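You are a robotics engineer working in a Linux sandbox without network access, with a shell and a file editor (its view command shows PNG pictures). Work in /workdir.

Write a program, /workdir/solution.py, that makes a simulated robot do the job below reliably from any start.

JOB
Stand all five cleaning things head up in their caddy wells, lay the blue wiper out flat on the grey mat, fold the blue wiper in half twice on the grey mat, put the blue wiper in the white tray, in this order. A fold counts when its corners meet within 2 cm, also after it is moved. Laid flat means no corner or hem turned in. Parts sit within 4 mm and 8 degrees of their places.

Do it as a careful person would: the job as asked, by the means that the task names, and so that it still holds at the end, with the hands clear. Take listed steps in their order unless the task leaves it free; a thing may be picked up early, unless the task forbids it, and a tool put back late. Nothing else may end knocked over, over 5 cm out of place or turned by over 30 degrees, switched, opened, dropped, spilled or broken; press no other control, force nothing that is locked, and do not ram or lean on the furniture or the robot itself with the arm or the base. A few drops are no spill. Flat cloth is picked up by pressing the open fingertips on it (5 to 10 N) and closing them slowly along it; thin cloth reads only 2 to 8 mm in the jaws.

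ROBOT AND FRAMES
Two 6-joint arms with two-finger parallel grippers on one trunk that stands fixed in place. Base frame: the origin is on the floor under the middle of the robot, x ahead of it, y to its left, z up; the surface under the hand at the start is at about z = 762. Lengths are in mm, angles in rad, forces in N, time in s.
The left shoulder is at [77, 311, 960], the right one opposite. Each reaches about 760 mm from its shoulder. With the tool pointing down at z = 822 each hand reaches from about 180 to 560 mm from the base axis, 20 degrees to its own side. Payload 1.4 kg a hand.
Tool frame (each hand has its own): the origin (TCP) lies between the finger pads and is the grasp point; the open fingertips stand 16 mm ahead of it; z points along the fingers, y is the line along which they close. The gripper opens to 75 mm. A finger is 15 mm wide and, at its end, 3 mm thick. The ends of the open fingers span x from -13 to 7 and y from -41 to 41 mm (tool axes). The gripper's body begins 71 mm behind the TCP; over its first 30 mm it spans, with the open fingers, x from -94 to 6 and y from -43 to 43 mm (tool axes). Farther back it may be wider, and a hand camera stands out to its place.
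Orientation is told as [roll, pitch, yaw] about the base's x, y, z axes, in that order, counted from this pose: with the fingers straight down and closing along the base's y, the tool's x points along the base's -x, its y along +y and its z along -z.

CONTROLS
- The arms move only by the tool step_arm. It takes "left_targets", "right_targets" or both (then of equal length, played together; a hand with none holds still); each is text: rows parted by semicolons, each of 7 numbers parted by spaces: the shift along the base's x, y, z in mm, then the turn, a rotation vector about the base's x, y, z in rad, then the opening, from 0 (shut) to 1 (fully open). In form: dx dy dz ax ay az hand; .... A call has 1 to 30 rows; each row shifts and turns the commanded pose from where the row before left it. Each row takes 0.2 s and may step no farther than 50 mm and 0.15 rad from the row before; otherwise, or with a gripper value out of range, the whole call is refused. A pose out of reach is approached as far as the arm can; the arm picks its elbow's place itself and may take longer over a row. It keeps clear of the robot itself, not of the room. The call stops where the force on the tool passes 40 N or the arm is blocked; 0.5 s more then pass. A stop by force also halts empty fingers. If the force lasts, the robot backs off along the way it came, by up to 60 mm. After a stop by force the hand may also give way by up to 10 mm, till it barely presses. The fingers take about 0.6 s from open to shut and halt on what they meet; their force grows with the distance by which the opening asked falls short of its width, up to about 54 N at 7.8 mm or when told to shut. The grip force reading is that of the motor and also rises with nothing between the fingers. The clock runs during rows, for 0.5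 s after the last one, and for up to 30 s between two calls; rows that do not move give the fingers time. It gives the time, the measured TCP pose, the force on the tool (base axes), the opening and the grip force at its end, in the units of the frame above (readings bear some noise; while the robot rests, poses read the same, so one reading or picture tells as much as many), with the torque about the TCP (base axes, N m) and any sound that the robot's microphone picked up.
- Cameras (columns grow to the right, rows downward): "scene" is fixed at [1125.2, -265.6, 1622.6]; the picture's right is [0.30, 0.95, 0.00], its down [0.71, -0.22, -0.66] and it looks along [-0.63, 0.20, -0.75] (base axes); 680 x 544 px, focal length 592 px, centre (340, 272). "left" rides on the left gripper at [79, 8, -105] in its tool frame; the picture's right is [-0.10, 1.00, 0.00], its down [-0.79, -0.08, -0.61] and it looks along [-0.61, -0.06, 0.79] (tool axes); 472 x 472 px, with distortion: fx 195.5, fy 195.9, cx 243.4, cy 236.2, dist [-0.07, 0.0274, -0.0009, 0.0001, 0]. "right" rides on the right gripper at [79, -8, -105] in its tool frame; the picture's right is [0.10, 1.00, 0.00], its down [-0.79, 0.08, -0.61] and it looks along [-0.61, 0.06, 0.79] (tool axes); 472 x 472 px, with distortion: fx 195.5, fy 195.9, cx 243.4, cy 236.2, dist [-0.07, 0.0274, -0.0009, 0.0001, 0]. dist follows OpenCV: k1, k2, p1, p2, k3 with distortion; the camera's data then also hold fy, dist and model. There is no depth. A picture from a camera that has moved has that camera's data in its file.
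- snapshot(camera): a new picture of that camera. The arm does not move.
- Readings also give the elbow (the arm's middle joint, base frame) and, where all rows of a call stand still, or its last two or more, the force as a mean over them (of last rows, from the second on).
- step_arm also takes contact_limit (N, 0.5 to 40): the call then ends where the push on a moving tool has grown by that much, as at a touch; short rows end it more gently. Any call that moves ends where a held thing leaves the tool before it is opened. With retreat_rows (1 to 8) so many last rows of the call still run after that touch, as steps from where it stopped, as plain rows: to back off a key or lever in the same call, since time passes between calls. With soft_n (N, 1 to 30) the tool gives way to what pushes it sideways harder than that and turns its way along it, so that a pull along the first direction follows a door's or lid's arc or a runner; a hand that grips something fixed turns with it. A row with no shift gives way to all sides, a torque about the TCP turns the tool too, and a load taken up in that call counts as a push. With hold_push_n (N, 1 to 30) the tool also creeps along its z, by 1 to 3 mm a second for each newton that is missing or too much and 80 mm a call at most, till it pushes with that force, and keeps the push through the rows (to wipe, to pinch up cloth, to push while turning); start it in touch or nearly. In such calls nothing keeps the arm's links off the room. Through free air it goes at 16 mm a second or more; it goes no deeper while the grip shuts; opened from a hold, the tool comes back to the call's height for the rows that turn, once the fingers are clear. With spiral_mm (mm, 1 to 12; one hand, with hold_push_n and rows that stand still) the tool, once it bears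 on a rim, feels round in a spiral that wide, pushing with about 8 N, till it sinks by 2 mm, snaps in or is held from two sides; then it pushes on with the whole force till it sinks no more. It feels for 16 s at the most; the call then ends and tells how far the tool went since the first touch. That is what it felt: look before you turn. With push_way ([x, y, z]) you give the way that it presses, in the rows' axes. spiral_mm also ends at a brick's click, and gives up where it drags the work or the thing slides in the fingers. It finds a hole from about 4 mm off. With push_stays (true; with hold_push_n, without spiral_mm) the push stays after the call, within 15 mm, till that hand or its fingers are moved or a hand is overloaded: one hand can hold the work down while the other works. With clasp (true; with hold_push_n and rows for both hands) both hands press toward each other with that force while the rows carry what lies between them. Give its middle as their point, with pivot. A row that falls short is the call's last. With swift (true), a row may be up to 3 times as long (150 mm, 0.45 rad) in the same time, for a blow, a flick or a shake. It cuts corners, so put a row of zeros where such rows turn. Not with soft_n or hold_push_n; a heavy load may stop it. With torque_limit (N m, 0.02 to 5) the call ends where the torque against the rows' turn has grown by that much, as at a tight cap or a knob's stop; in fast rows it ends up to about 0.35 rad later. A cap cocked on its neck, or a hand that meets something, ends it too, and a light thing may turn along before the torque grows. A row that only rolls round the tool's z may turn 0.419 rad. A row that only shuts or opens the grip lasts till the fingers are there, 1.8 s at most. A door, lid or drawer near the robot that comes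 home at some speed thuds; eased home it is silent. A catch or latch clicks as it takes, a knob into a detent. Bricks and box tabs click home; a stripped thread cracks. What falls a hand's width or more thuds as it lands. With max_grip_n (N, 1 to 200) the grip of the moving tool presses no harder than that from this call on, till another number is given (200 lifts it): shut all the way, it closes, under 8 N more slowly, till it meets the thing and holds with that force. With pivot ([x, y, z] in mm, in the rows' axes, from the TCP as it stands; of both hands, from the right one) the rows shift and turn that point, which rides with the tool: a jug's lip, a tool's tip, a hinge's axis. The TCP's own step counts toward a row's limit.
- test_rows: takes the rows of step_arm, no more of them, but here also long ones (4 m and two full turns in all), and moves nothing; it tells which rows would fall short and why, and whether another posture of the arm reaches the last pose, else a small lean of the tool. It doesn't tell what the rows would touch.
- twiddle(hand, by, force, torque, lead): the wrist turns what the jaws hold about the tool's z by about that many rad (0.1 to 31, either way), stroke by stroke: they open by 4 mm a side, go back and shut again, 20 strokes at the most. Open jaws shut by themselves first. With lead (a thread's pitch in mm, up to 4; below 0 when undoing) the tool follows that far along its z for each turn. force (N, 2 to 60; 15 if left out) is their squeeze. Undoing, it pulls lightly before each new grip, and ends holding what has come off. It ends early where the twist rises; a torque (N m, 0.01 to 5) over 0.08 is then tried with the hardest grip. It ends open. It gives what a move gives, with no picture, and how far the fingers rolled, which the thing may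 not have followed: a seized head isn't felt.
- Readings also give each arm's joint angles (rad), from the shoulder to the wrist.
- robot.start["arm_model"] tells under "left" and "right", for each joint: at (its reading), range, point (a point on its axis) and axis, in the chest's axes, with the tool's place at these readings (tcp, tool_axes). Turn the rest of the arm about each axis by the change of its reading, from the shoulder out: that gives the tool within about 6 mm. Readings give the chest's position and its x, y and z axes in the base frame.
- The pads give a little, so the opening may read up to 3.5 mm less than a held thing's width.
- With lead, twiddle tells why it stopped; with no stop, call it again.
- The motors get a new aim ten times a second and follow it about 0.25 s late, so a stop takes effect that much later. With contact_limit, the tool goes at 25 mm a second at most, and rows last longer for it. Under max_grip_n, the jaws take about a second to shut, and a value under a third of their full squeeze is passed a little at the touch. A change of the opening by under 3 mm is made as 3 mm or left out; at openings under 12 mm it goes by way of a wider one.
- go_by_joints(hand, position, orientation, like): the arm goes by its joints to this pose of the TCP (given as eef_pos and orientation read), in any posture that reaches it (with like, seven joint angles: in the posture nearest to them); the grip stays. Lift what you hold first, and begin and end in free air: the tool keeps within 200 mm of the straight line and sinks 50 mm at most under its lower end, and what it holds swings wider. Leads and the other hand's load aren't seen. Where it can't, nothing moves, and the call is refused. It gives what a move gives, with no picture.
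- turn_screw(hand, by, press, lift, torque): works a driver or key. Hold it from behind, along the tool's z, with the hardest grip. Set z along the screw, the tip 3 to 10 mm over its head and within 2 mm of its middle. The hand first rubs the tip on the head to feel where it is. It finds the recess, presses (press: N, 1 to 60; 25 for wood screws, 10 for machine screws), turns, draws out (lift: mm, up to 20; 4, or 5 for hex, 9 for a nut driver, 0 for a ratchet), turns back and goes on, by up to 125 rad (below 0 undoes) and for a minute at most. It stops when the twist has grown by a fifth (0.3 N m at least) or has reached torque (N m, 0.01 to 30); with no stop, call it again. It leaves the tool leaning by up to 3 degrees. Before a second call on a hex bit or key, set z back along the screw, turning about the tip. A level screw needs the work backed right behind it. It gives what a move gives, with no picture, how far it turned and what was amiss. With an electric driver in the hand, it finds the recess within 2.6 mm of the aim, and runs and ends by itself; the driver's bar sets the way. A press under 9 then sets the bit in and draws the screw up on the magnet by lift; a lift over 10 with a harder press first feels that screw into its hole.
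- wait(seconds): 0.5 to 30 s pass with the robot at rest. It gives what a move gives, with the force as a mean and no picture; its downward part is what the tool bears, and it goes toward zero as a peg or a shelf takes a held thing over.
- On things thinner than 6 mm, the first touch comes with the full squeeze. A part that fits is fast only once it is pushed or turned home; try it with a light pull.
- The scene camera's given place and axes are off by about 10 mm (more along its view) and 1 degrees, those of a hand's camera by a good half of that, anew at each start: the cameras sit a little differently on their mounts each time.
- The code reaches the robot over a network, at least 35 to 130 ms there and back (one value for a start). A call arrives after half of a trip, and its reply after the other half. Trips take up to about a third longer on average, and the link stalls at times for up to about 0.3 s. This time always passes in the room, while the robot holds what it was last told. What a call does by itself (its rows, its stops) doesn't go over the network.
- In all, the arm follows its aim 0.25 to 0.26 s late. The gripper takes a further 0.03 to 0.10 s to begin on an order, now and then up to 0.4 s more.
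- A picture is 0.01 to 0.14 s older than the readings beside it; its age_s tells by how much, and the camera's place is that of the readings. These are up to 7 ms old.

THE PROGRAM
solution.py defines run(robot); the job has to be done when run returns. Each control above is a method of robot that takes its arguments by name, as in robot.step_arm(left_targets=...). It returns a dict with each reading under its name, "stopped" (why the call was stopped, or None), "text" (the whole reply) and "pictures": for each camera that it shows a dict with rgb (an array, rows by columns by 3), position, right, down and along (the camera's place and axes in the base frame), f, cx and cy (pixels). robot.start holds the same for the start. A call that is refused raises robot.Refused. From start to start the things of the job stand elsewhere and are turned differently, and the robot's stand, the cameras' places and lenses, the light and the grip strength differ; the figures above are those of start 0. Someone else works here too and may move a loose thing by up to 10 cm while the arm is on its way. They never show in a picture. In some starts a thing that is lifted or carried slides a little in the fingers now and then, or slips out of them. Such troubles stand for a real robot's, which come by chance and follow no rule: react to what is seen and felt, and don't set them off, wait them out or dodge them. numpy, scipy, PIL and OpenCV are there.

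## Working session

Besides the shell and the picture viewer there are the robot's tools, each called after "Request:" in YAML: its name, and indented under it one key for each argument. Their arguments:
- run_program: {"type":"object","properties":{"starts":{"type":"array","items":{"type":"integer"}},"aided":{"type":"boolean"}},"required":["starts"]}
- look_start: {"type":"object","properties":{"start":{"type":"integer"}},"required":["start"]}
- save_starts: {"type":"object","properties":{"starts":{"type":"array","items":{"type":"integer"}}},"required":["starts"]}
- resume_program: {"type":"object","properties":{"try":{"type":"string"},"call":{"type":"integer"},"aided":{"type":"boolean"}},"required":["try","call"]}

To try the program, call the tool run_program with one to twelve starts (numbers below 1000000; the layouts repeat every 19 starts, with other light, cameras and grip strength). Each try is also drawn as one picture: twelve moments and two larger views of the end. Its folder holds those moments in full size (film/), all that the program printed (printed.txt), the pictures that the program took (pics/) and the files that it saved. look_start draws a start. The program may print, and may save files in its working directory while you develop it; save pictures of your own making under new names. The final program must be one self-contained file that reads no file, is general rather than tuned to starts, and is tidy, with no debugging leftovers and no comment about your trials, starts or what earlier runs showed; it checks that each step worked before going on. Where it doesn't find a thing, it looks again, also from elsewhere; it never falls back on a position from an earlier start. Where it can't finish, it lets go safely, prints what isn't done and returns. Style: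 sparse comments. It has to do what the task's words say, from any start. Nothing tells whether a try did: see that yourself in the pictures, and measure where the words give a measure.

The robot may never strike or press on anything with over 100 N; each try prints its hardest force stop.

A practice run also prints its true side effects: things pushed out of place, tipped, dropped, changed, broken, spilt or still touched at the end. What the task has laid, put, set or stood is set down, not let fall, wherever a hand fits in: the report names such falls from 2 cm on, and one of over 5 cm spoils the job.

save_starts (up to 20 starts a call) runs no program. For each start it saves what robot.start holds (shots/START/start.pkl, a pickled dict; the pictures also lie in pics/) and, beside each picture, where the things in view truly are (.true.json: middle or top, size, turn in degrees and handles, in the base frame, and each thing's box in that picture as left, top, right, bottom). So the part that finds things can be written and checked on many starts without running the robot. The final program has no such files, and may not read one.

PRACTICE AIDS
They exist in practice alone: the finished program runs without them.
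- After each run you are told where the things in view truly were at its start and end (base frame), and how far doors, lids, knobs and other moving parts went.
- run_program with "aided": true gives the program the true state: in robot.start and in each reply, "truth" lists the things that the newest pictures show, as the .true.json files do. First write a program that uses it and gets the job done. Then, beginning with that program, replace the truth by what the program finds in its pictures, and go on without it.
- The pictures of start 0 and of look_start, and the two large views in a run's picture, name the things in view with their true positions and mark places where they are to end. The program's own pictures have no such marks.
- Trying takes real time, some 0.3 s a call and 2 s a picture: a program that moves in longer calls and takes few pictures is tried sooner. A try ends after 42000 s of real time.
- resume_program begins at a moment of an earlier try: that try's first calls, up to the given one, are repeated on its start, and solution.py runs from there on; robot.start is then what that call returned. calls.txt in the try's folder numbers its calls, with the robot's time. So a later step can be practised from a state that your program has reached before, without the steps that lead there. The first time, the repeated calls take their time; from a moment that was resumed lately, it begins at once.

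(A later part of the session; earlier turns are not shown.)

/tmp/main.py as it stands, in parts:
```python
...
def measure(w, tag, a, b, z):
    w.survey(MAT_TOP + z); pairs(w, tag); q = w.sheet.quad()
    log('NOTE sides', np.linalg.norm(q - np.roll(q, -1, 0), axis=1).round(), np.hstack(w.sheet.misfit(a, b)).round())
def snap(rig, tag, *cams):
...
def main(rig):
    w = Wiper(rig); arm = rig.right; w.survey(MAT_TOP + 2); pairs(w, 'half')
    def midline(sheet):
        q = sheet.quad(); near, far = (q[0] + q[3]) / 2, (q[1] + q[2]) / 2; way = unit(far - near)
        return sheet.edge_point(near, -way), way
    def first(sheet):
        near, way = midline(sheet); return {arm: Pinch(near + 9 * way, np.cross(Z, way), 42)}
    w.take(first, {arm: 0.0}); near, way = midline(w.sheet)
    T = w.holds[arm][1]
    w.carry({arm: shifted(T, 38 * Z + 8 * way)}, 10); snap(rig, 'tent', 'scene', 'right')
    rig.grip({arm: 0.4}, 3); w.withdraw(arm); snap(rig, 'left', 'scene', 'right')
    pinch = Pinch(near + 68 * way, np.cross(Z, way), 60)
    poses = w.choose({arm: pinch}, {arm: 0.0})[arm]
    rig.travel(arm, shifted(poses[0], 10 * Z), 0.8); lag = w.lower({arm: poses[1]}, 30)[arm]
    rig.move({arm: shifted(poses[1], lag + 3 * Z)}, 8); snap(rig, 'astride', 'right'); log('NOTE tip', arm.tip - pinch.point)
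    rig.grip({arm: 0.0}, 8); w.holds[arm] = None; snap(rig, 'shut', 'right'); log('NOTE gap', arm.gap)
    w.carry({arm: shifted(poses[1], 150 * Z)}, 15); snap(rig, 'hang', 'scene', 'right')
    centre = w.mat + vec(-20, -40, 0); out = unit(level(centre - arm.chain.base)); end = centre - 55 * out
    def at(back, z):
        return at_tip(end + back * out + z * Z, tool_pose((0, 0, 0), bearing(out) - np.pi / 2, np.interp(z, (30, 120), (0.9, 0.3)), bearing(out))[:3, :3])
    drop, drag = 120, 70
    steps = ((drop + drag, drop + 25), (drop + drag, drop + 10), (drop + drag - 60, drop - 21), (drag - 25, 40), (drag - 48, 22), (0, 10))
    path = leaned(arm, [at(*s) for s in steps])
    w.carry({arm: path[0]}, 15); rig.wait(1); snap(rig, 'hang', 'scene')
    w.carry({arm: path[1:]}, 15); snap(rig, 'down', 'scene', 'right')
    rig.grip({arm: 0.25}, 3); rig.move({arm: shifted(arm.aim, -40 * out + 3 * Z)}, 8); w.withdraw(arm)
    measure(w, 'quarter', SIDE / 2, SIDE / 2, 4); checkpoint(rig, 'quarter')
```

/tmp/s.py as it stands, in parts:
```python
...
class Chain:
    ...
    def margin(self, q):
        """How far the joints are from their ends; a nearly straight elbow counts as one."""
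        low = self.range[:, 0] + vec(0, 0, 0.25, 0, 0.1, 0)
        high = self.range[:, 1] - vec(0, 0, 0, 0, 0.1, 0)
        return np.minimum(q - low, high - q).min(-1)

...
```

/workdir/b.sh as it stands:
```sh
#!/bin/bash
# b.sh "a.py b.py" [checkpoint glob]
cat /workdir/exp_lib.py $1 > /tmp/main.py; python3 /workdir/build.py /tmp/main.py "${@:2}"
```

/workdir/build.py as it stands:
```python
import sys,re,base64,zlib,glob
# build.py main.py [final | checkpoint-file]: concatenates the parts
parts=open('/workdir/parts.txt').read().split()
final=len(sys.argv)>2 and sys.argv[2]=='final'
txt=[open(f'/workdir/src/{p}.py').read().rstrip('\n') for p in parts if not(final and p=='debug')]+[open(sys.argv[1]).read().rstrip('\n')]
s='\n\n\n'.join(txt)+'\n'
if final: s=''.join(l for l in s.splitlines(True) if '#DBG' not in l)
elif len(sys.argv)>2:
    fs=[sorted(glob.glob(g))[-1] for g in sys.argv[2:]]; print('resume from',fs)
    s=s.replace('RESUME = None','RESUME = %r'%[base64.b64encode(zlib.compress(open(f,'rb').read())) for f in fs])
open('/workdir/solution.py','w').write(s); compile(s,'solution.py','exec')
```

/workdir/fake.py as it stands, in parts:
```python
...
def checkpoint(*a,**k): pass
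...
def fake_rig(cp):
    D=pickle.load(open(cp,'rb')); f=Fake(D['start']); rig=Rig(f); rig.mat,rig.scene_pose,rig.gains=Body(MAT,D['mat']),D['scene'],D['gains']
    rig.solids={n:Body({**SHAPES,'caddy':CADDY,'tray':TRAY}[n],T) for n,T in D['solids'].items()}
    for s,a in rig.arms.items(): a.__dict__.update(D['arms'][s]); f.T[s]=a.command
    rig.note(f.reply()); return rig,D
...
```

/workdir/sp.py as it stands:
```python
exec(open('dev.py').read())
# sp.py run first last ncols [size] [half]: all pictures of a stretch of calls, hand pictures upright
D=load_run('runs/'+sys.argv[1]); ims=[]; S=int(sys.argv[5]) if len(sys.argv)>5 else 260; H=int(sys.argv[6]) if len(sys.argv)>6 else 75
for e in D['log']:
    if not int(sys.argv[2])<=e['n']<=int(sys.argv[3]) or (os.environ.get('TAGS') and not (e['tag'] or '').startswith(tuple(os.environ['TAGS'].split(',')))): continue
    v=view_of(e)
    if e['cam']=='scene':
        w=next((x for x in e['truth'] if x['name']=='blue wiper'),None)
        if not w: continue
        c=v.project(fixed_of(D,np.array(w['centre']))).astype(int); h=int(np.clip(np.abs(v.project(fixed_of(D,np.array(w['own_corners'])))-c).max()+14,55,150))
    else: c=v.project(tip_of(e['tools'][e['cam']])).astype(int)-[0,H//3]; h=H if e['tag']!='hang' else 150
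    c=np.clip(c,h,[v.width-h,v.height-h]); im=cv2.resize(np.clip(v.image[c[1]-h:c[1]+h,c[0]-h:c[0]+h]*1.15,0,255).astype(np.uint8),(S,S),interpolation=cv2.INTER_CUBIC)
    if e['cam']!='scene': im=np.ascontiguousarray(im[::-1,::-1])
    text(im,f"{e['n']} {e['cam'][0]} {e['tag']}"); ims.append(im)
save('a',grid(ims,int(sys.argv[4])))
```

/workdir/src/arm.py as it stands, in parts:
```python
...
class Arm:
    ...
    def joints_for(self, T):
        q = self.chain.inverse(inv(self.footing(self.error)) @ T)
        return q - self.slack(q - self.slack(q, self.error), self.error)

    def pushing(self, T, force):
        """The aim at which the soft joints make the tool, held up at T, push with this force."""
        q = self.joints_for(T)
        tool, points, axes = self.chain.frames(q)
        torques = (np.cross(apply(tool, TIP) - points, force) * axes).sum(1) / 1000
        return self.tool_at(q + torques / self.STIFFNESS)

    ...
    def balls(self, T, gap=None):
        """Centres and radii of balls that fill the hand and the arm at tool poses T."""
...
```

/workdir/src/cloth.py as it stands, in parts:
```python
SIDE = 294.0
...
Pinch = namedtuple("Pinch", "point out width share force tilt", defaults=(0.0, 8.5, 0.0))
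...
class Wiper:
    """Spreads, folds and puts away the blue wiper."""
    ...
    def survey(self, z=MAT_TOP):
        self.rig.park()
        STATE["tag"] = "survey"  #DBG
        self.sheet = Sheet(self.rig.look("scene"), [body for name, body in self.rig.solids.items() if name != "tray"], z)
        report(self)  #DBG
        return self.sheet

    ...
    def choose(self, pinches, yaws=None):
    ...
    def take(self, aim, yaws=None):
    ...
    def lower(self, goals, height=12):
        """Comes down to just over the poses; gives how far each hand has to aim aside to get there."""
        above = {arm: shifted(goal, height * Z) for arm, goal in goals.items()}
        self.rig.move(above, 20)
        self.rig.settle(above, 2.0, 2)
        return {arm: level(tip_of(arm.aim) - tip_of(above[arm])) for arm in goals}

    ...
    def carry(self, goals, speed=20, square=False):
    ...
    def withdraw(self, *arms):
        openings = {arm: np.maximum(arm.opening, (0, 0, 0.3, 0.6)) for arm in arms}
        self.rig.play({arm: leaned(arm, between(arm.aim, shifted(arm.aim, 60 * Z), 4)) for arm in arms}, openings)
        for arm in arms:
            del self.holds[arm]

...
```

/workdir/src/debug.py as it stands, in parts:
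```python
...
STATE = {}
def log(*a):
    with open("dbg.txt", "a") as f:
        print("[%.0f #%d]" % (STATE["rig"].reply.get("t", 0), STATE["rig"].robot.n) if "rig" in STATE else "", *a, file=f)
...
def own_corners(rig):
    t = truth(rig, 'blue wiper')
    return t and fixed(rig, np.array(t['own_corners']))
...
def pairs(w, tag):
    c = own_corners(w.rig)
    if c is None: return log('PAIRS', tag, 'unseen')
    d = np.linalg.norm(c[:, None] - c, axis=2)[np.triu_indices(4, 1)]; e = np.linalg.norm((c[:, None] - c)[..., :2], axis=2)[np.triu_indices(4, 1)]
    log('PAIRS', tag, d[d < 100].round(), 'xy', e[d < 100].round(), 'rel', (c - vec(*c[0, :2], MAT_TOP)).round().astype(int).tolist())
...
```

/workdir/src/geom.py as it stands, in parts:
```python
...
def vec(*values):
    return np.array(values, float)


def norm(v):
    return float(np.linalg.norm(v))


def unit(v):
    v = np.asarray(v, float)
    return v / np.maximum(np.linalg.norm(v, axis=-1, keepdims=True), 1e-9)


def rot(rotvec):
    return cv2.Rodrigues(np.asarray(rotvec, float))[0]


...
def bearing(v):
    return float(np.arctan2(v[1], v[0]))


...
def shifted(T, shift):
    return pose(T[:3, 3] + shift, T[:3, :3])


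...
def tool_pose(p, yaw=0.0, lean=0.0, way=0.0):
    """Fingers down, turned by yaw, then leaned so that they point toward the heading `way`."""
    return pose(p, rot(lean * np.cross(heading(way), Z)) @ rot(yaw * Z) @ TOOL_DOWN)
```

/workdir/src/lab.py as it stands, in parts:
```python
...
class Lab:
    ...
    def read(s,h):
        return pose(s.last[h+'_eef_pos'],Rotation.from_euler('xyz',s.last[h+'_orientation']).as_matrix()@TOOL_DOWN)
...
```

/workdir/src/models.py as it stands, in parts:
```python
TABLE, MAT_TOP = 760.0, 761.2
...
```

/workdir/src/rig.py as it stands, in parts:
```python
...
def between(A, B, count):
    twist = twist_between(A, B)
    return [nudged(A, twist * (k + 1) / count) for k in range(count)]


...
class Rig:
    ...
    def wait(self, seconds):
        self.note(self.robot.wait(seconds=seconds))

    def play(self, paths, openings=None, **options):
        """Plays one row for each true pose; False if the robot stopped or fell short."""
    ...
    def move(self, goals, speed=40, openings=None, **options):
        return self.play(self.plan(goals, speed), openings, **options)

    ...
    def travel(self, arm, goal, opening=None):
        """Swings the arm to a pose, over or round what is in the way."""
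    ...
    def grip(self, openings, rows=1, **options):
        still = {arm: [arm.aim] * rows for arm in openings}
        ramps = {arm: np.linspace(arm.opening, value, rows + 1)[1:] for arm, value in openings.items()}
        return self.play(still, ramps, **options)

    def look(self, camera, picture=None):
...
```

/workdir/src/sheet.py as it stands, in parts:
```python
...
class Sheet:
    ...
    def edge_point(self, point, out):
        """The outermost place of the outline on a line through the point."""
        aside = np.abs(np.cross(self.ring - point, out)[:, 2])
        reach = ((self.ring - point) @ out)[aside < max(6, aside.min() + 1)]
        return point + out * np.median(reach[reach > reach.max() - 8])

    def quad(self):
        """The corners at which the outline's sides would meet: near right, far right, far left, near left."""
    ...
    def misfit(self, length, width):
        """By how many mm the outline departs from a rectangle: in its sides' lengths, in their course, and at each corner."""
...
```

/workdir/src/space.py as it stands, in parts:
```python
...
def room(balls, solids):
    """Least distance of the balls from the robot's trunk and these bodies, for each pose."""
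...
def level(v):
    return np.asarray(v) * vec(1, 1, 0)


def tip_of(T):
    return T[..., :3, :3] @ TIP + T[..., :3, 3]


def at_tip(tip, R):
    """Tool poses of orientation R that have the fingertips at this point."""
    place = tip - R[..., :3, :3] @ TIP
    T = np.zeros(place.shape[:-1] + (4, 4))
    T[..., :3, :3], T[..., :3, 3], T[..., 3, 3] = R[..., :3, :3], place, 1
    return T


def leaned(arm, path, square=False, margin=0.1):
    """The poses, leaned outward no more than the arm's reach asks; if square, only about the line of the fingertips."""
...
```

```bash
cd /workdir && cat > exp_m.py <<'EOF'
def measure(w, tag, a, b, z):
    w.survey(MAT_TOP + z); pairs(w, tag); q = w.sheet.quad()
    log('NOTE sides', np.linalg.norm(q - np.roll(q, -1, 0), axis=1).round(), np.hstack(w.sheet.misfit(a, b)).round())
def snap(rig, tag, *cams):
    STATE['tag'] = tag
    for c in cams: rig.look(c)
def pointing(tip, out, lean):
    return at_tip(tip, tool_pose((0, 0, 0), bearing(out) - np.pi / 2, lean, bearing(out))[:3, :3])
def trail(w, arm, centre, drop=125, drag=80, high=1.45):
    rig = w.rig; out = unit(level(centre - arm.chain.base)); end = centre - 55 * out
    at = lambda back, z: pointing(end + back * out + z * Z, out, np.interp(z, (15, 70), (1.0, high)))
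    steps = ((drop + drag - 10, drop + 25), (drop + drag - 20, drop + 5), (drop + drag - 75, drop - 31), (drag - 25, 45), (drag - 50, 25), (0, 14))
    path = leaned(arm, [at(*s) for s in steps])
    w.carry({arm: path[0]}, 15); rig.wait(1); snap(rig, 'hang', 'scene')
    w.carry({arm: path[1:3]}, 15); snap(rig, 'touch', 'scene'); w.carry({arm: path[3:]}, 15); snap(rig, 'down', 'scene', 'right')
    opened = shifted(path[-1], 12 * path[-1][:3, 1])
    rig.play({arm: between(path[-1], opened, 3)}, {arm: np.linspace(0, 0.36, 4)[1:]}); rig.move({arm: shifted(arm.aim, -45 * out)}, 8)
    w.withdraw(arm); return out
def wedge(w, arm, out):
    rig = w.rig; q = w.sheet.quad(); mids = (q + np.roll(q, -1, 0)) / 2; k = (mids @ out).argmin()
    out = unit(np.cross(Z, q[(k + 1) % 4] - q[k])); nose = mids[k]
    gap, lean = 56, 1.2
    def at(run, z=0):
        T = pointing(nose + run * out + z * Z, out, lean); return shifted(T, gap / 2 * T[:3, 1])
    rig.travel(arm, at(-25, 55), gap / 75); snap(rig, 'hover', 'right')
    lag = w.lower({arm: at(-12)}, 14)[arm]
    path = [at(-12, 4), *[arm.pushing(at(run), -2.5 * Z) for run in np.linspace(-12, 45, 9)]]
    rig.play({arm: [shifted(T, lag) for T in path]}); snap(rig, 'under', 'right', 'scene'); log('NOTE wedge', arm.tip - tip_of(at(45)), arm.force)
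    rig.grip({arm: 0.0}, 5); w.holds[arm] = None; snap(rig, 'shut', 'right'); log('NOTE gap', arm.gap)
    w.carry({arm: [pointing(nose + 70 * out + 70 * Z, out, 1.4), pointing(nose + 120 * out + 145 * Z, out, 1.45)]}, 15)
def main(rig):
    w = Wiper(rig); arm = rig.right; w.survey(MAT_TOP + 2); pairs(w, 'half')
    def midline(sheet):
        q = sheet.quad(); near, far = (q[0] + q[3]) / 2, (q[1] + q[2]) / 2; way = unit(far - near)
        return sheet.edge_point(near, -way), way
    def first(sheet):
        near, way = midline(sheet); return {arm: Pinch(near + 9 * way, np.cross(Z, way), 42)}
    w.take(first, {arm: 0.0}); near, way = midline(w.sheet); left = np.cross(Z, way)
    T = w.holds[arm][1]
    w.carry({arm: shifted(T, 38 * Z + 8 * way)}, 10)
    rig.grip({arm: 0.4}, 3); w.withdraw(arm)
    pinch = Pinch(near + 68 * way, left, 60)
    poses = w.choose({arm: pinch}, {arm: 0.0})[arm]
    rig.travel(arm, shifted(poses[0], 10 * Z), 0.8); lag = w.lower({arm: poses[1]}, 30)[arm]
    rig.move({arm: shifted(poses[1], lag + 3 * Z)}, 8)
    rig.grip({arm: 0.0}, 8); w.holds[arm] = None; snap(rig, 'shut', 'right'); log('NOTE gap', arm.gap)
    w.carry({arm: [pointing(pinch.point + 50 * Z, left, 0.3), pointing(pinch.point + 100 * Z, rot(-0.2 * Z) @ left, 1.0), pointing(pinch.point + 145 * Z, rot(-0.4 * Z) @ left, 1.4)]}, 15); snap(rig, 'hang', 'scene')
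    centre = w.mat + vec(40, -40, 0)
    out = trail(w, arm, centre); measure(w, 'quarter', SIDE / 2, SIDE / 2, 4); checkpoint(rig, 'quarter')
    for high in (1.45, 1.45):
        wedge(w, arm, out); trail(w, arm, centre, high=high); measure(w, 'again', SIDE / 2, SIDE / 2, 4)
EOF
./b.sh exp_m.py runs/057_start7/cp_0159_half.pkl
```

```text
resume from ['runs/057_start7/cp_0159_half.pkl']
```

Request:
resume_program:
  try: "057_start7"
  call: 159
  aided: true

```text
start 7: the program ran to its end; ended at 396 s after 79 calls; force stops 0; side effects: none; picture: runs/060_start7/film.png
truly, at the start (base frame, mm): cleaning caddy middle [527.0, 471.0, 778.0], turned -147.0 degrees; alcohol dispenser middle [405.0, 338.0, 806.0], turned -57.0 degrees; swab tube middle [371.0, 465.0, 803.0], turned -90.0 degrees; flux pen middle [244.0, 432.0, 777.0], turned 0.0 degrees; board brush middle [288.0, 425.0, 776.0], turned -3.0 degrees; cleaning gel bottle middle [229.0, 342.0, 804.0], turned -93.0 degrees; blue wiper middle [313.0, -239.0, 779.0], its own corners [[264.0, -199.0, 761.0], [279.0, -318.0, 770.0], [318.0, -296.0, 789.0], [380.0, -165.0, 761.0]], 27% lying open; grey mat top [405.0, 100.0, 762.0], turned -90.0 degrees; wiper tray top [618.0, -209.0, 764.0], turned -77.0 degrees; white tray middle [618.0, -209.0, 772.0], turned -77.0 degrees
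truly, at the end (base frame, mm): cleaning caddy middle [527.0, 471.0, 778.0], turned -147.0 degrees; alcohol dispenser middle [405.0, 338.0, 806.0], turned -57.0 degrees; swab tube middle [371.0, 465.0, 803.0], turned -90.0 degrees; flux pen middle [244.0, 432.0, 777.0], turned 0.0 degrees; board brush middle [288.0, 425.0, 776.0], turned -3.0 degrees; cleaning gel bottle middle [229.0, 342.0, 804.0], turned -93.0 degrees; blue wiper middle [446.0, 68.0, 776.0], its own corners [[529.0, 165.0, 792.0], [499.0, 12.0, 768.0], [505.0, 6.0, 763.0], [402.0, 32.0, 763.0]], 24% lying open; grey mat top [405.0, 100.0, 762.0], turned -90.0 degrees; wiper tray top [630.0, -204.0, 764.0], turned -81.0 degrees
```

```bash
cd /workdir && grep -v "SURVEY\|register\|refined" runs/060_start7/dbg.txt | tail -30; rm -f v/a.png; python3 sp.py 060_start7 180 300 6 250 100
```

```text
[261 #160] PAIRS half [4. 7.] xy [4. 6.] rel [[0, 0, 3], [1, -4, 3], [9, -288, 3], [3, -290, 0]]
[269 #165] pressed right [-0.3 -1.2  1.6] [-0.7 -0.9  9.6]
[279 #169] lifted right GAP 1.8
[291 #177] NOTE gap 1.8
[319 #193] PAIRS quarter [8.] xy [8.] rel [[0, 0, 4], [83, -123, 3], [87, -130, 2], [29, -253, 10]]
[319 #193] NOTE sides [135. 173. 169. 182.] [35. 27.  5. 15. 28. 33.]
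[329 #200] NOTE wedge [-3.3 -2.5  3.2] [-4.4 -4.5  6.6]
[336 #202] NOTE gap 3.6
[357 #216] PAIRS again [6.] xy [2.] rel [[0, 0, 27], [75, -104, 8], [77, -105, 2], [-19, -175, 2]]
[357 #216] NOTE sides [126. 152. 124. 171.] [24. 26. 11. 17. 14. 16.]
[365 #222] NOTE wedge [-0.3 -2.8  4.8] [-1.3 -1.7  3.9]
[373 #224] NOTE gap 3.2
[396 #238] PAIRS again [10. 99.] xy [ 8. 99.] rel [[0, 0, 31], [-28, -153, 7], [-22, -159, 2], [-126, -134, 2]]
[396 #238] NOTE sides [149. 222. 183.  89.] [75. 15. 20. 21. 39.  2.]
```

View /workdir/v/a.png

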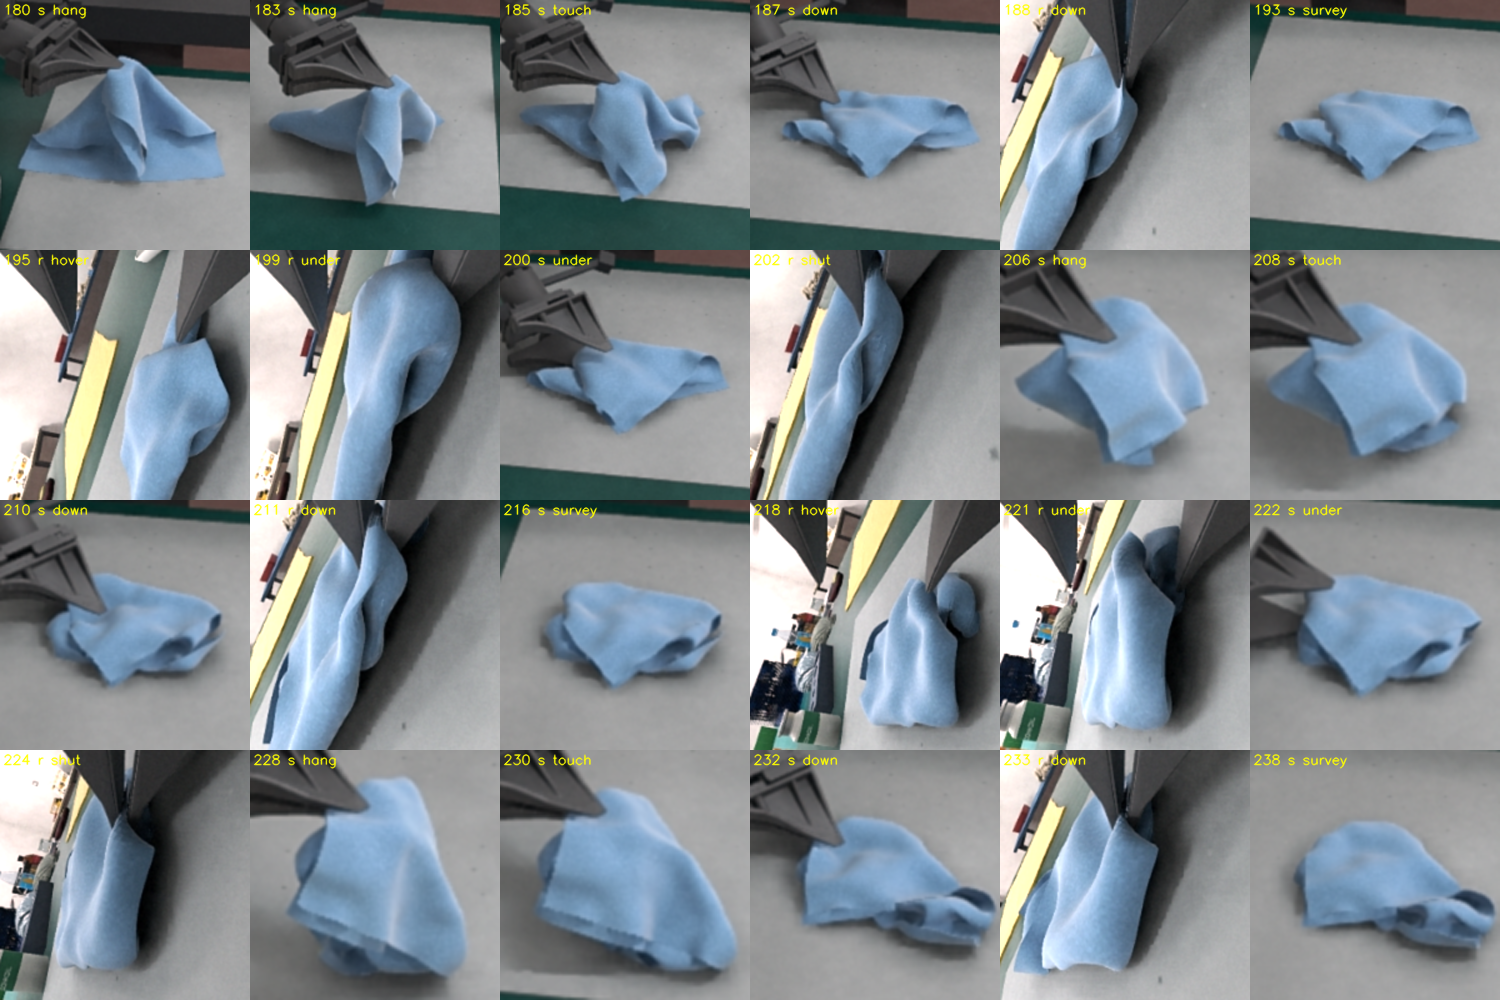

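```bash
cd /workdir
cat > exp_w.py <<'EOF'
def measure(w, tag, a, b, z):
    w.survey(MAT_TOP + z); pairs(w, tag); q = w.sheet.quad()
    log('NOTE sides', np.linalg.norm(q - np.roll(q, -1, 0), axis=1).round(), np.hstack(w.sheet.misfit(a, b)).round())
def snap(rig, tag, *cams):
    STATE['tag'] = tag
    for c in cams: rig.look(c)
def rel(w, tag):
    c = own_corners(w.rig)
    log('NOTE', tag, 'unseen' if c is None else (c - vec(*w.right.tip[:2], MAT_TOP)).round().astype(int).tolist())
def pointing(tip, way, lean, roll=-1):
    return at_tip(tip, tool_pose((0, 0, 0), way + roll * np.pi / 2, lean, way)[:3, :3])
def under(tip, way, lean, gap, roll=-1):
    T = pointing(tip, way, lean, roll); return shifted(T, -roll * gap / 2 * T[:3, 1])
EOF
cat > exp_p.py <<'EOF'
def main(rig):
    w = Wiper(rig); arm = rig.right; w.survey(MAT_TOP + 2); pairs(w, 'half')
    q = w.sheet.quad(); F, along = q[0], unit(q[1] - q[0]); inward = np.cross(Z, along); b = bearing(along)
    gap, lean, roll = 56, 1.2, ROLL
    at = lambda run, depth, way, z=0: under(F + run * along + depth * inward + z * Z, b + way, lean, gap, roll)
    rig.travel(arm, at(-20, 22, 0.6, 55), gap / 75); snap(rig, 'hover', 'right')
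    lag = w.lower({arm: at(-12, 24, 0.6)}, 14)[arm]
    stops = [at(-12, 24, 0.6), at(25, 38, 0.7), at(55, 38, 1.0), at(88, 38, 1.45)]
    rig.play({arm: [shifted(at(-12, 24, 0.6, 4), lag)]})
    for a, c in zip(stops, stops[1:]):
        rig.play({arm: [shifted(arm.pushing(T, -2 * Z), lag) for T in between(a, c, 7)]}); snap(rig, 'plough', 'right', 'scene'); rel(w, 'plough')
    rig.grip({arm: 0.0}, 5); w.holds[arm] = None; snap(rig, 'shut', 'right'); log('NOTE gap', arm.gap)
    tip = arm.tip
    w.carry({arm: [pointing(tip + vec(0, 10, 60), 1.5, 1.4, roll), pointing(tip + vec(0, 50, 170), 1.5, 1.5, roll)]}, 18); snap(rig, 'lift', 'scene'); rel(w, 'lift')
    w.carry({arm: pointing(tip + vec(20, 100, 290), 1.5, 1.5, roll)}, 18); rig.wait(1); snap(rig, 'hang', 'scene', 'right'); rel(w, 'hang')
ROLL = -1
EOF
./b.sh "exp_w.py exp_p.py" runs/057_start7/cp_0159_half.pkl
```

```text
resume from ['runs/057_start7/cp_0159_half.pkl']
```

Request:
resume_program:
  try: "057_start7"
  call: 159
  aided: true

```text
start 7: the program ran to its end; ended at 262 s after 1 calls; force stops 0; side effects: none; picture: runs/061_start7/film.png
truly, at the start (base frame, mm): cleaning caddy middle [527.0, 471.0, 778.0], turned -147.0 degrees; alcohol dispenser middle [405.0, 338.0, 806.0], turned -57.0 degrees; swab tube middle [371.0, 465.0, 803.0], turned -90.0 degrees; flux pen middle [244.0, 432.0, 777.0], turned 0.0 degrees; board brush middle [288.0, 425.0, 776.0], turned -3.0 degrees; cleaning gel bottle middle [229.0, 342.0, 804.0], turned -93.0 degrees; blue wiper middle [313.0, -239.0, 779.0], its own corners [[264.0, -199.0, 761.0], [279.0, -318.0, 770.0], [318.0, -296.0, 789.0], [380.0, -165.0, 761.0]], 27% lying open; grey mat top [405.0, 100.0, 762.0],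 turned -90.0 degrees; wiper tray top [618.0, -209.0, 764.0], turned -77.0 degrees; white tray middle [618.0, -209.0, 772.0], turned -77.0 degrees
truly, at the end (base frame, mm): cleaning caddy middle [527.0, 471.0, 778.0], turned -147.0 degrees; alcohol dispenser middle [405.0, 338.0, 806.0], turned -57.0 degrees; swab tube middle [371.0, 465.0, 803.0], turned -90.0 degrees; flux pen middle [244.0, 432.0, 777.0], turned 0.0 degrees; board brush middle [288.0, 425.0, 776.0], turned -3.0 degrees; cleaning gel bottle middle [229.0, 342.0, 804.0], turned -93.0 degrees; blue wiper middle [398.0, 31.0, 764.0], its own corners [[466.0, 177.0, 764.0], [467.0, 173.0, 764.0], [472.0, -111.0, 764.0], [466.0, -113.0, 761.0]], 52% lying open; grey mat top [405.0, 100.0, 762.0], turned -90.0 degrees; wiper tray top [618.0, -209.0, 764.0], turned -77.0 degrees
EXCEPTION
```

```bash
cd /workdir && tail -12 runs/061_start7/dbg.txt; cat fake.py | head -60; cat src/kin.py; cat dev.py
```

```text
[261 #160] PAIRS half [4. 7.] xy [4. 6.] rel [[0, 0, 3], [1, -4, 3], [9, -288, 3], [3, -290, 0]]
[261 #160] Traceback (most recent call last):
  File "solution.py", line 1716, in run
    try: main(rig)
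         ~~~~^^^^^
  File "solution.py", line 1737, in main
    rig.travel(arm, at(-20, 22, 0.6, 55), gap / 75); snap(rig, 'hover', 'right')
    ~~~~~~~~~~^^^^^^^^^^^^^^^^^^^^^^^^^^^^^^^^^^^^^
  File "solution.py", line 901, in travel
    raise Trouble(f"there is no room for the {arm.side} arm")
<run_path>.Trouble: there is no room for the right arm

exec(open('dev.py').read())
class Fake:
    """kinematic stand-in"""
    class Refused(Exception): pass
    def __init__(s,start):
        s.start=start; s.n=0; s.truth=None; s.t=0; s.state={k:v for k,v in start.items() if k.startswith(('left','right'))}
        s.T={a:pose(start[a+'_eef_pos'],Rotation.from_euler('xyz',start[a+'_orientation']).as_matrix()@TOOL_DOWN) for a in SIDES}; s.gap={a:75 for a in SIDES}; s.taut=None
    def reply(s):
        s.n+=1; r=dict(s.state,stopped=None,t=s.t)
        T=dict(s.T)
        if max(s.gap.values())<3 and s.taut:
            d=T['left'][:3,3]-T['right'][:3,3]; e=max(0,norm(d)-s.taut)*unit(d)/2; T={'left':shifted(T['left'],-e),'right':shifted(T['right'],e)}
        for a in SIDES:
            r[a+'_eef_pos']=T[a][:3,3]; r[a+'_orientation']=Rotation.from_matrix(T[a][:3,:3]@TOOL_DOWN).as_euler('xyz'); r[a+'_finger_gap']=s.gap[a]
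        return r
    def step_arm(s,**k):
        for a in SIDES:
            if a+'_targets' in k:
                rows=[np.array(r.split(),float) for r in k[a+'_targets'].split(';')]
                for r in rows:
                    assert norm(r[:3])<=50 and norm(r[3:6])<=0.15 and 0<=r[6]<=1
                    s.T[a]=nudged(s.T[a],r[:6]); s.gap[a]=max(2,75*r[6])
        s.t+=0.2*len(rows)+0.5; return s.reply()
    def wait(s,seconds): return s.reply()
    def snapshot(s,camera):
        p=s.start['pictures'][camera]; return dict(pictures={camera:{**p,'rgb':np.zeros((8,8,3),np.uint8)}})
def log(*a): print(*a)
def record(*a): pass
def checkpoint(*a,**k): pass
def judge(*a): pass
def report(*a): pass
def fake_rig(cp):
    D=pickle.load(open(cp,'rb')); f=Fake(D['start']); rig=Rig(f); rig.mat,rig.scene_pose,rig.gains=Body(MAT,D['mat']),D['scene'],D['gains']
    rig.solids={n:Body({**SHAPES,'caddy':CADDY,'tray':TRAY}[n],T) for n,T in D['solids'].items()}
    for s,a in rig.arms.items(): a.__dict__.update(D['arms'][s]); f.T[s]=a.command
    rig.note(f.reply()); return rig,D
def logged_sheet(run,n):
    return Sheet(view_of(next(e for e in load_run(run)['log'] if e['n']==n)))
Sheet.refine=lambda *a:None
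Rig.learn=lambda *a:None
def poly(pts):
    S=Sheet.__new__(Sheet); S.z=MAT_TOP
    m=np.zeros(S.GRID.shape[:2],np.uint8); cv2.fillPoly(m,[np.int32((np.array(pts)[:,:2]-S.GRID[0,0,:2])[:,::-1]/S.CELL)],1); S.blue=np.float32(m); S.trace(); return S
def rect(c,a,b): return poly([c+vec(i*a/2,j*b/2,0) for i,j in ((1,1),(1,-1),(-1,-1),(-1,1))])
def layout_rig(n,stowed=True):
    start=pickle.load(open(f'shots/{n}/start.pkl','rb')); T={}
    for f in glob.glob(f'shots/{n}/pics/*.true.json'): T.update(tdict(json.load(open(f))['things']))
    f=Fake(start); rig=Rig(f); rig.note(f.reply()); rig.T=T
    rig.mat=Body(MAT,pose(vec(*T['grey mat']['top'][:2],MAT_TOP))); t=T['wiper tray']
    rig.solids['tray']=Body(TRAY,pose(vec(*t['top'][:2],TABLE),rot(np.radians(t['yaw'])*Z)))
    C=rig.solids['caddy']=Body(CADDY,truth_pose(T['cleaning caddy']))
    for k,sh in SHAPES.items(): rig.solids[k]=Body(sh,C.pose@pose((WELLS[k][0],0,4)) if stowed else truth_pose(T[k]))
    return rig
def turns(axis, angles):
    """Rotation matrices about one axis for an array of angles."""
    K = np.cross(np.eye(3), axis)
    angles = np.asarray(angles, float)[..., None, None]
    return np.eye(3) + np.sin(angles) * K + (1 - np.cos(angles)) * (K @ K)


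class Chain:
    """Kinematics of an arm with a base turn, three parallel joints and two crossing wrist joints."""

    JOINTS = [0, 1, 3, 4, 5, 6]

    def __init__(self, start, side):
        model = start["arm_model"][side]
        chest = pose(start["chest position"])
        pick = lambda key: np.array(model[key], float)[self.JOINTS]
        self.at, self.range = pick("at"), pick("range")
        self.point, self.axis = apply(chest, pick("point")), unit(pick("axis"))
        R = Rotation.from_matrix(np.array(model["tool_axes"], float).T).as_matrix()
        self.tool = chest @ pose(model["tcp"], R)
        self.base = self.point[0]
        self.outward = np.cross(self.axis[1], Z)
        wrist = self.point[4] + self.axis[4] * ((self.point[5] - self.point[4]) @ self.axis[4])
        self.wrist = apply(inv(self.tool), wrist)
        self.links = self.in_plane(np.array([*self.point[1:4], wrist]))

    def in_plane(self, points):
        """Height plus i times reach: a turn of the parallel joints is then a complex factor."""
        return points[..., 2] + 1j * ((points - self.base) @ self.outward)

    def frames(self, q):
        """Tool pose, joint points and joint axes for joint angles (..., 6)."""
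        q = np.asarray(q, float)
        R, t = np.broadcast_to(np.eye(3), q.shape[:-1] + (3, 3)), np.zeros(3)
        points, axes = [], []
        for j in range(6):
            points.append(R @ self.point[j] + t)
            axes.append(R @ self.axis[j])
            R = R @ turns(self.axis[j], q[..., j] - self.at[j])
            t = points[j] - R @ self.point[j]
        T = np.zeros(q.shape[:-1] + (4, 4))
        T[..., :3, :3], T[..., :3, 3], T[..., 3, 3] = R, t, 1
        return T @ self.tool, np.stack(points, -2), np.stack(axes, -2)

    def forward(self, q):
        return self.frames(q)[0]

    def inverse(self, T):
        """Joint angles (elbow up) for tool poses (..., 4, 4); beyond its reach the elbow's is far out of range."""
        R = T[..., :3, :3]
        wrist = R @ self.wrist + T[..., :3, 3] - self.base
        swing = wrap(np.arctan2(wrist[..., 1], wrist[..., 0]) - bearing(self.outward))
        M = turns(Z, -swing) @ R @ self.tool[:3, :3].T
        across, fifth, sixth = self.axis[1], self.axis[4], self.axis[5]
        aim = M @ sixth
        slope, level = across @ np.cross(fifth, sixth), across @ sixth
        sway = np.arcsin(np.clip(aim @ across * np.sign(slope), -1, 1)) - np.arctan(level / slope)
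        flat = lambda v: v[..., 2] + 1j * (v @ self.outward)
        pitch = np.angle(flat(aim) / flat(turns(fifth, sway) @ sixth))
        spun = np.swapaxes(turns(across, pitch) @ turns(fifth, sway), -1, -2) @ M @ fifth
        roll = np.arctan2(spun @ np.cross(sixth, fifth), spun @ fifth)
        upper, fore, last = np.diff(self.links)
        span = (wrist[..., 2] + self.base[2] + 1j * np.hypot(wrist[..., 0], wrist[..., 1])
                - last * np.exp(1j * pitch) - self.links[0])
        cosine = (np.abs(span) ** 2 - abs(upper) ** 2 - abs(fore) ** 2) / (2 * abs(upper) * abs(fore))
        elbow = np.arccos(np.clip(cosine, -1, 1)) - np.angle(fore / upper)
        shoulder = np.angle(span / (upper + fore * np.exp(1j * elbow)))
        q = self.at + np.stack([swing * self.axis[0, 2], shoulder, elbow - np.clip(cosine - 1, 0, 0.2) * 5,
                                pitch - shoulder - elbow, sway, roll], -1)
        middle = self.range.mean(1)
        return middle + wrap(q - middle)

    def margin(self, q):
        """How far the joints are from their ends; a nearly straight elbow counts as one."""
        low = self.range[:, 0] + vec(0, 0, 0.25, 0, 0.1, 0)
        high = self.range[:, 1] - vec(0, 0, 0, 0, 0.1, 0)
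        return np.minimum(q - low, high - q).min(-1)

    def loads(self, q):
        """Rough gravity torques on the joints, N m."""
        T, points, axes = self.frames(q)
        hand = T[..., :3, :3] @ vec(-45, 0, -90) + T[..., :3, 3]
        centres = np.concatenate([(points[..., 1:5, :] + points[..., 2:6, :]) / 2, hand[..., None, :]], -2)
        weights = vec(11.8, 8.8, 4.4, 3.9, 6.9) * (np.arange(1, 6) >= np.arange(6)[:, None])
        moments = weights @ centres - weights.sum(1)[:, None] * points
        return (np.cross(moments, -Z) * axes).sum(-1) / 1000
import pickle,sys,glob,os,json
for f in open('/workdir/parts.txt').read().split(): exec(open(f'/workdir/src/{f}.py').read())
np.set_printoptions(precision=2,suppress=True,linewidth=170)
def save(name,im): cv2.imwrite('/workdir/v/'+name+'.png',np.ascontiguousarray(im[...,::-1]) if im.ndim==3 else im)
def grid(ims,nc):
    H=max(i.shape[0] for i in ims);W=max(i.shape[1] for i in ims); nr=(len(ims)+nc-1)//nc
    M=np.zeros((nr*H,nc*W,3),np.uint8)
    for k,im in enumerate(ims):
        if im.ndim==2: im=np.dstack([im]*3)
        M[k//nc*H:k//nc*H+im.shape[0],k%nc*W:k%nc*W+im.shape[1]]=im
    return M
def dots(im,px,col,s=1,r=1):
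    for p in np.asarray(px).reshape(-1,2):
        if np.abs(p).max()<5000: cv2.circle(im,(int(round((p[0]+.5)*s-.5)),int(round((p[1]+.5)*s-.5))),r,col,-1)
def up(im,s): return cv2.resize(im,None,fx=s,fy=s,interpolation=cv2.INTER_CUBIC)
def truth_pose(t):
    n=t['name']; c=np.array(t['centre']); L=t['size'][2]; yaw=np.radians(t['yaw'])
    R=rot(yaw*Z)
    if t['tilt']>45: R=R@rot(np.pi/2*X)
    return pose(c-R[:,2]*L/2,R)
def tdict(tr): return {t['name'].replace('cleaning gel','gel'):t for t in tr}
def outline_im(v,bodies,s=3,reach=2,box=None,others=()):
    im=up(np.clip(v.image,0,255).astype(np.uint8),s); allp=[]
    for b in bodies:
        p=b.shape.outline(apply(inv(b.pose),v.eye))[0]; w=apply(b.pose,p); w=w[~hidden(w,v.eye,[x for x in (*bodies,*others) if x.shape.length>3])]
        px=v.project(w); px=px[v.shows(px)]; allp.append(px); dots(im,px,(255,0,0),s)
        m=match_outline(v,b,reach,[x for x in (*bodies,*others) if x.shape.length>3])
        if m is not None: dots(im,m[1],(0,255,0),s)
    if box=='auto':
        a=np.concatenate(allp)
        if len(a): lo=np.maximum(a.min(0)-12,0).astype(int); hi=(a.max(0)+12).astype(int); im=im[lo[1]*s:hi[1]*s,lo[0]*s:hi[0]*s]
    return im
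def load_run(d):
    D=pickle.load(open(d+'/log.pkl','rb'))
    files={}
    for f in sorted(glob.glob(d+'/pics/*.png')):
        b=os.path.basename(f)
        if not b.startswith('000'): files.setdefault(b[4:-4],[]).append(f)
    cnt={}
    for e in D['log']:
        cnt[e['cam']]=cnt.get(e['cam'],0)+1
    idx={c:len(files[c])-cnt[c] for c in cnt}
    for e in D['log']:
        e['file']=files[e['cam']][idx[e['cam']]]; idx[e['cam']]+=1
    return D
def view_of(e):
    v=View({**e['lens'],'rgb':cv2.imread(e['file'])[...,::-1]},e['gain']); v.pose=e['pose']; v.name=e['cam']; return v
def lines(im,px,col,s=1,closed=False,w=1):
    cv2.polylines(im,[np.round(((np.asarray(px)+.5)*s-.5)*16).astype(np.int32)],closed,col,w,cv2.LINE_AA,4)
def text(im,t,p=(3,14),col=(255,255,0),sc=0.45):
    cv2.putText(im,str(t),(int(p[0]),int(p[1])),cv2.FONT_HERSHEY_SIMPLEX,sc,col,1,cv2.LINE_AA)
def fixed_of(D,p):
    c=np.array(next(t for t in D['start']['truth'] if t['name']=='grey mat')['top']); c[2]=MAT_TOP
    return apply(D['mat']@inv(pose(c)),p)
def top_view(v,centre,half=240,cell=1.0,z=763):
    a=np.arange(half,-half,-cell); P=np.zeros((len(a),len(a),3)); P[...,0]=centre[0]+a[:,None]; P[...,1]=centre[1]+a[None,:]; P[...,2]=z
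    return np.clip(v.sample(v.project(P)),0,255).astype(np.uint8), (lambda p:(np.array(centre[:2])+half-np.asarray(p)[...,:2])[...,::-1]/cell)
def cloth_sheet(d,tags=None,top=True,cell=1.3,cams=('scene',)):
    D=load_run(d); ims=[]
    for e in D['log']:
        if e['cam'] not in cams or not e['tag'] or (tags and not any(e['tag'].startswith(t) for t in tags)): continue
        v=view_of(e); t=tdict(e['truth'] or []).get('blue wiper')
        if top: im,f=top_view(v,D['mat'][:3,3],cell=cell)
        else: im=np.clip(v.image,0,255).astype(np.uint8); f=v.project
        im=np.ascontiguousarray(im)
        if t:
            c=fixed_of(D,np.array(t['own_corners']))
            for k,p in enumerate(c):
                q=f(v.on_level(v.project(p),763)) if top else f(p); dots(im,q,(255,0,0),r=2); text(im,k,q+3,(255,60,60))
        text(im,f"{d[5:]} #{e['n']} {e['tag']} "+(str(t['lies_open']) if t else '')); ims.append(im)
    return ims
```

```bash
cd /workdir && cat > /tmp/t3.py <<'EOF'
exec(open('/workdir/fake.py').read()); exec(open('/workdir/exp_w.py').read())
rig,D=fake_rig('runs/057_start7/cp_0159_half.pkl'); arm=rig.right
for roll in (-1,1):
  for way in (0.3,0.6,0.8,1.0,1.2,1.5):
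    out=[]
    for x,y in ((305,-90),(350,-80),(410,-80)):
      for z in (0,55):
        T=under(vec(x,y,MAT_TOP+z),way,1.2,56,roll); b=arm.balls([T],56)
        out.append('%.2f/%.0f/%.0f/%.0f'%(arm.chain.margin(arm.joints_for(T)),room(b,[]).min(),room(b,[rig.solids['tray']]).min(),(b[0][0,40:,2]-b[1][40:]).min()-MAT_TOP))
    print(roll,way,out)
EOF
python3 /tmp/t3.py
```

```text
-1 0.3 ['-0.61/-38/-38/0', '-0.16/-11/-11/55', '-0.36/-15/-15/0', '0.00/18/18/55', '-0.12/43/43/0', '0.15/65/65/55']
-1 0.6 ['-0.71/-44/-44/0', '-0.30/-12/-12/55', '-0.37/1/1/0', '-0.03/13/13/55', '-0.08/61/61/0', '0.18/67/67/55']
-1 0.8 ['-0.53/-41/-41/0', '-0.13/-12/-12/55', '-0.22/4/4/0', '0.09/15/15/55', '0.06/64/64/0', '0.30/70/70/55']
-1 1.0 ['-0.24/-32/-32/0', '0.12/-9/-9/55', '0.01/13/13/0', '0.30/22/22/55', '0.28/73/48/0', '0.49/78/62/55']
-1 1.2 ['0.13/-19/-19/0', '0.25/-2/-2/55', '0.32/26/26/0', '0.44/34/34/55', '0.53/86/26/0', '0.53/91/46/55']
-1 1.5 ['0.32/10/10/0', '0.32/20/20/55', '0.33/55/54/0', '0.33/61/61/55', '0.31/115/-5/0', '0.31/119/32/55']
1 0.3 ['0.07/-41/-41/0', '0.22/3/3/55', '0.08/-30/-30/0', '0.32/18/18/55', '0.13/16/16/0', '0.36/45/45/55']
1 0.6 ['-0.45/-41/-41/0', '-0.05/-7/-7/55', '-0.28/-27/-27/0', '0.05/22/22/55', '-0.10/29/29/0', '0.17/54/54/55']
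1 0.8 ['-0.68/-40/-40/0', '-0.27/-7/-7/55', '-0.40/-13/-13/0', '-0.05/30/30/55', '-0.14/46/46/0', '0.14/67/67/55']
1 1.0 ['-0.74/-29/-29/0', '-0.32/-3/-3/55', '-0.39/10/10/0', '-0.03/41/41/55', '-0.07/70/70/0', '0.21/87/87/55']
1 1.2 ['-0.56/-5/-5/0', '-0.12/6/6/55', '-0.20/40/40/0', '0.14/51/51/55', '0.09/99/61/0', '0.09/111/103/55']
1 1.5 ['-0.26/28/28/0', '-0.27/28/28/55', '-0.29/73/73/0', '-0.29/73/73/55', '-0.38/133/34/0', '-0.39/133/86/55']
```

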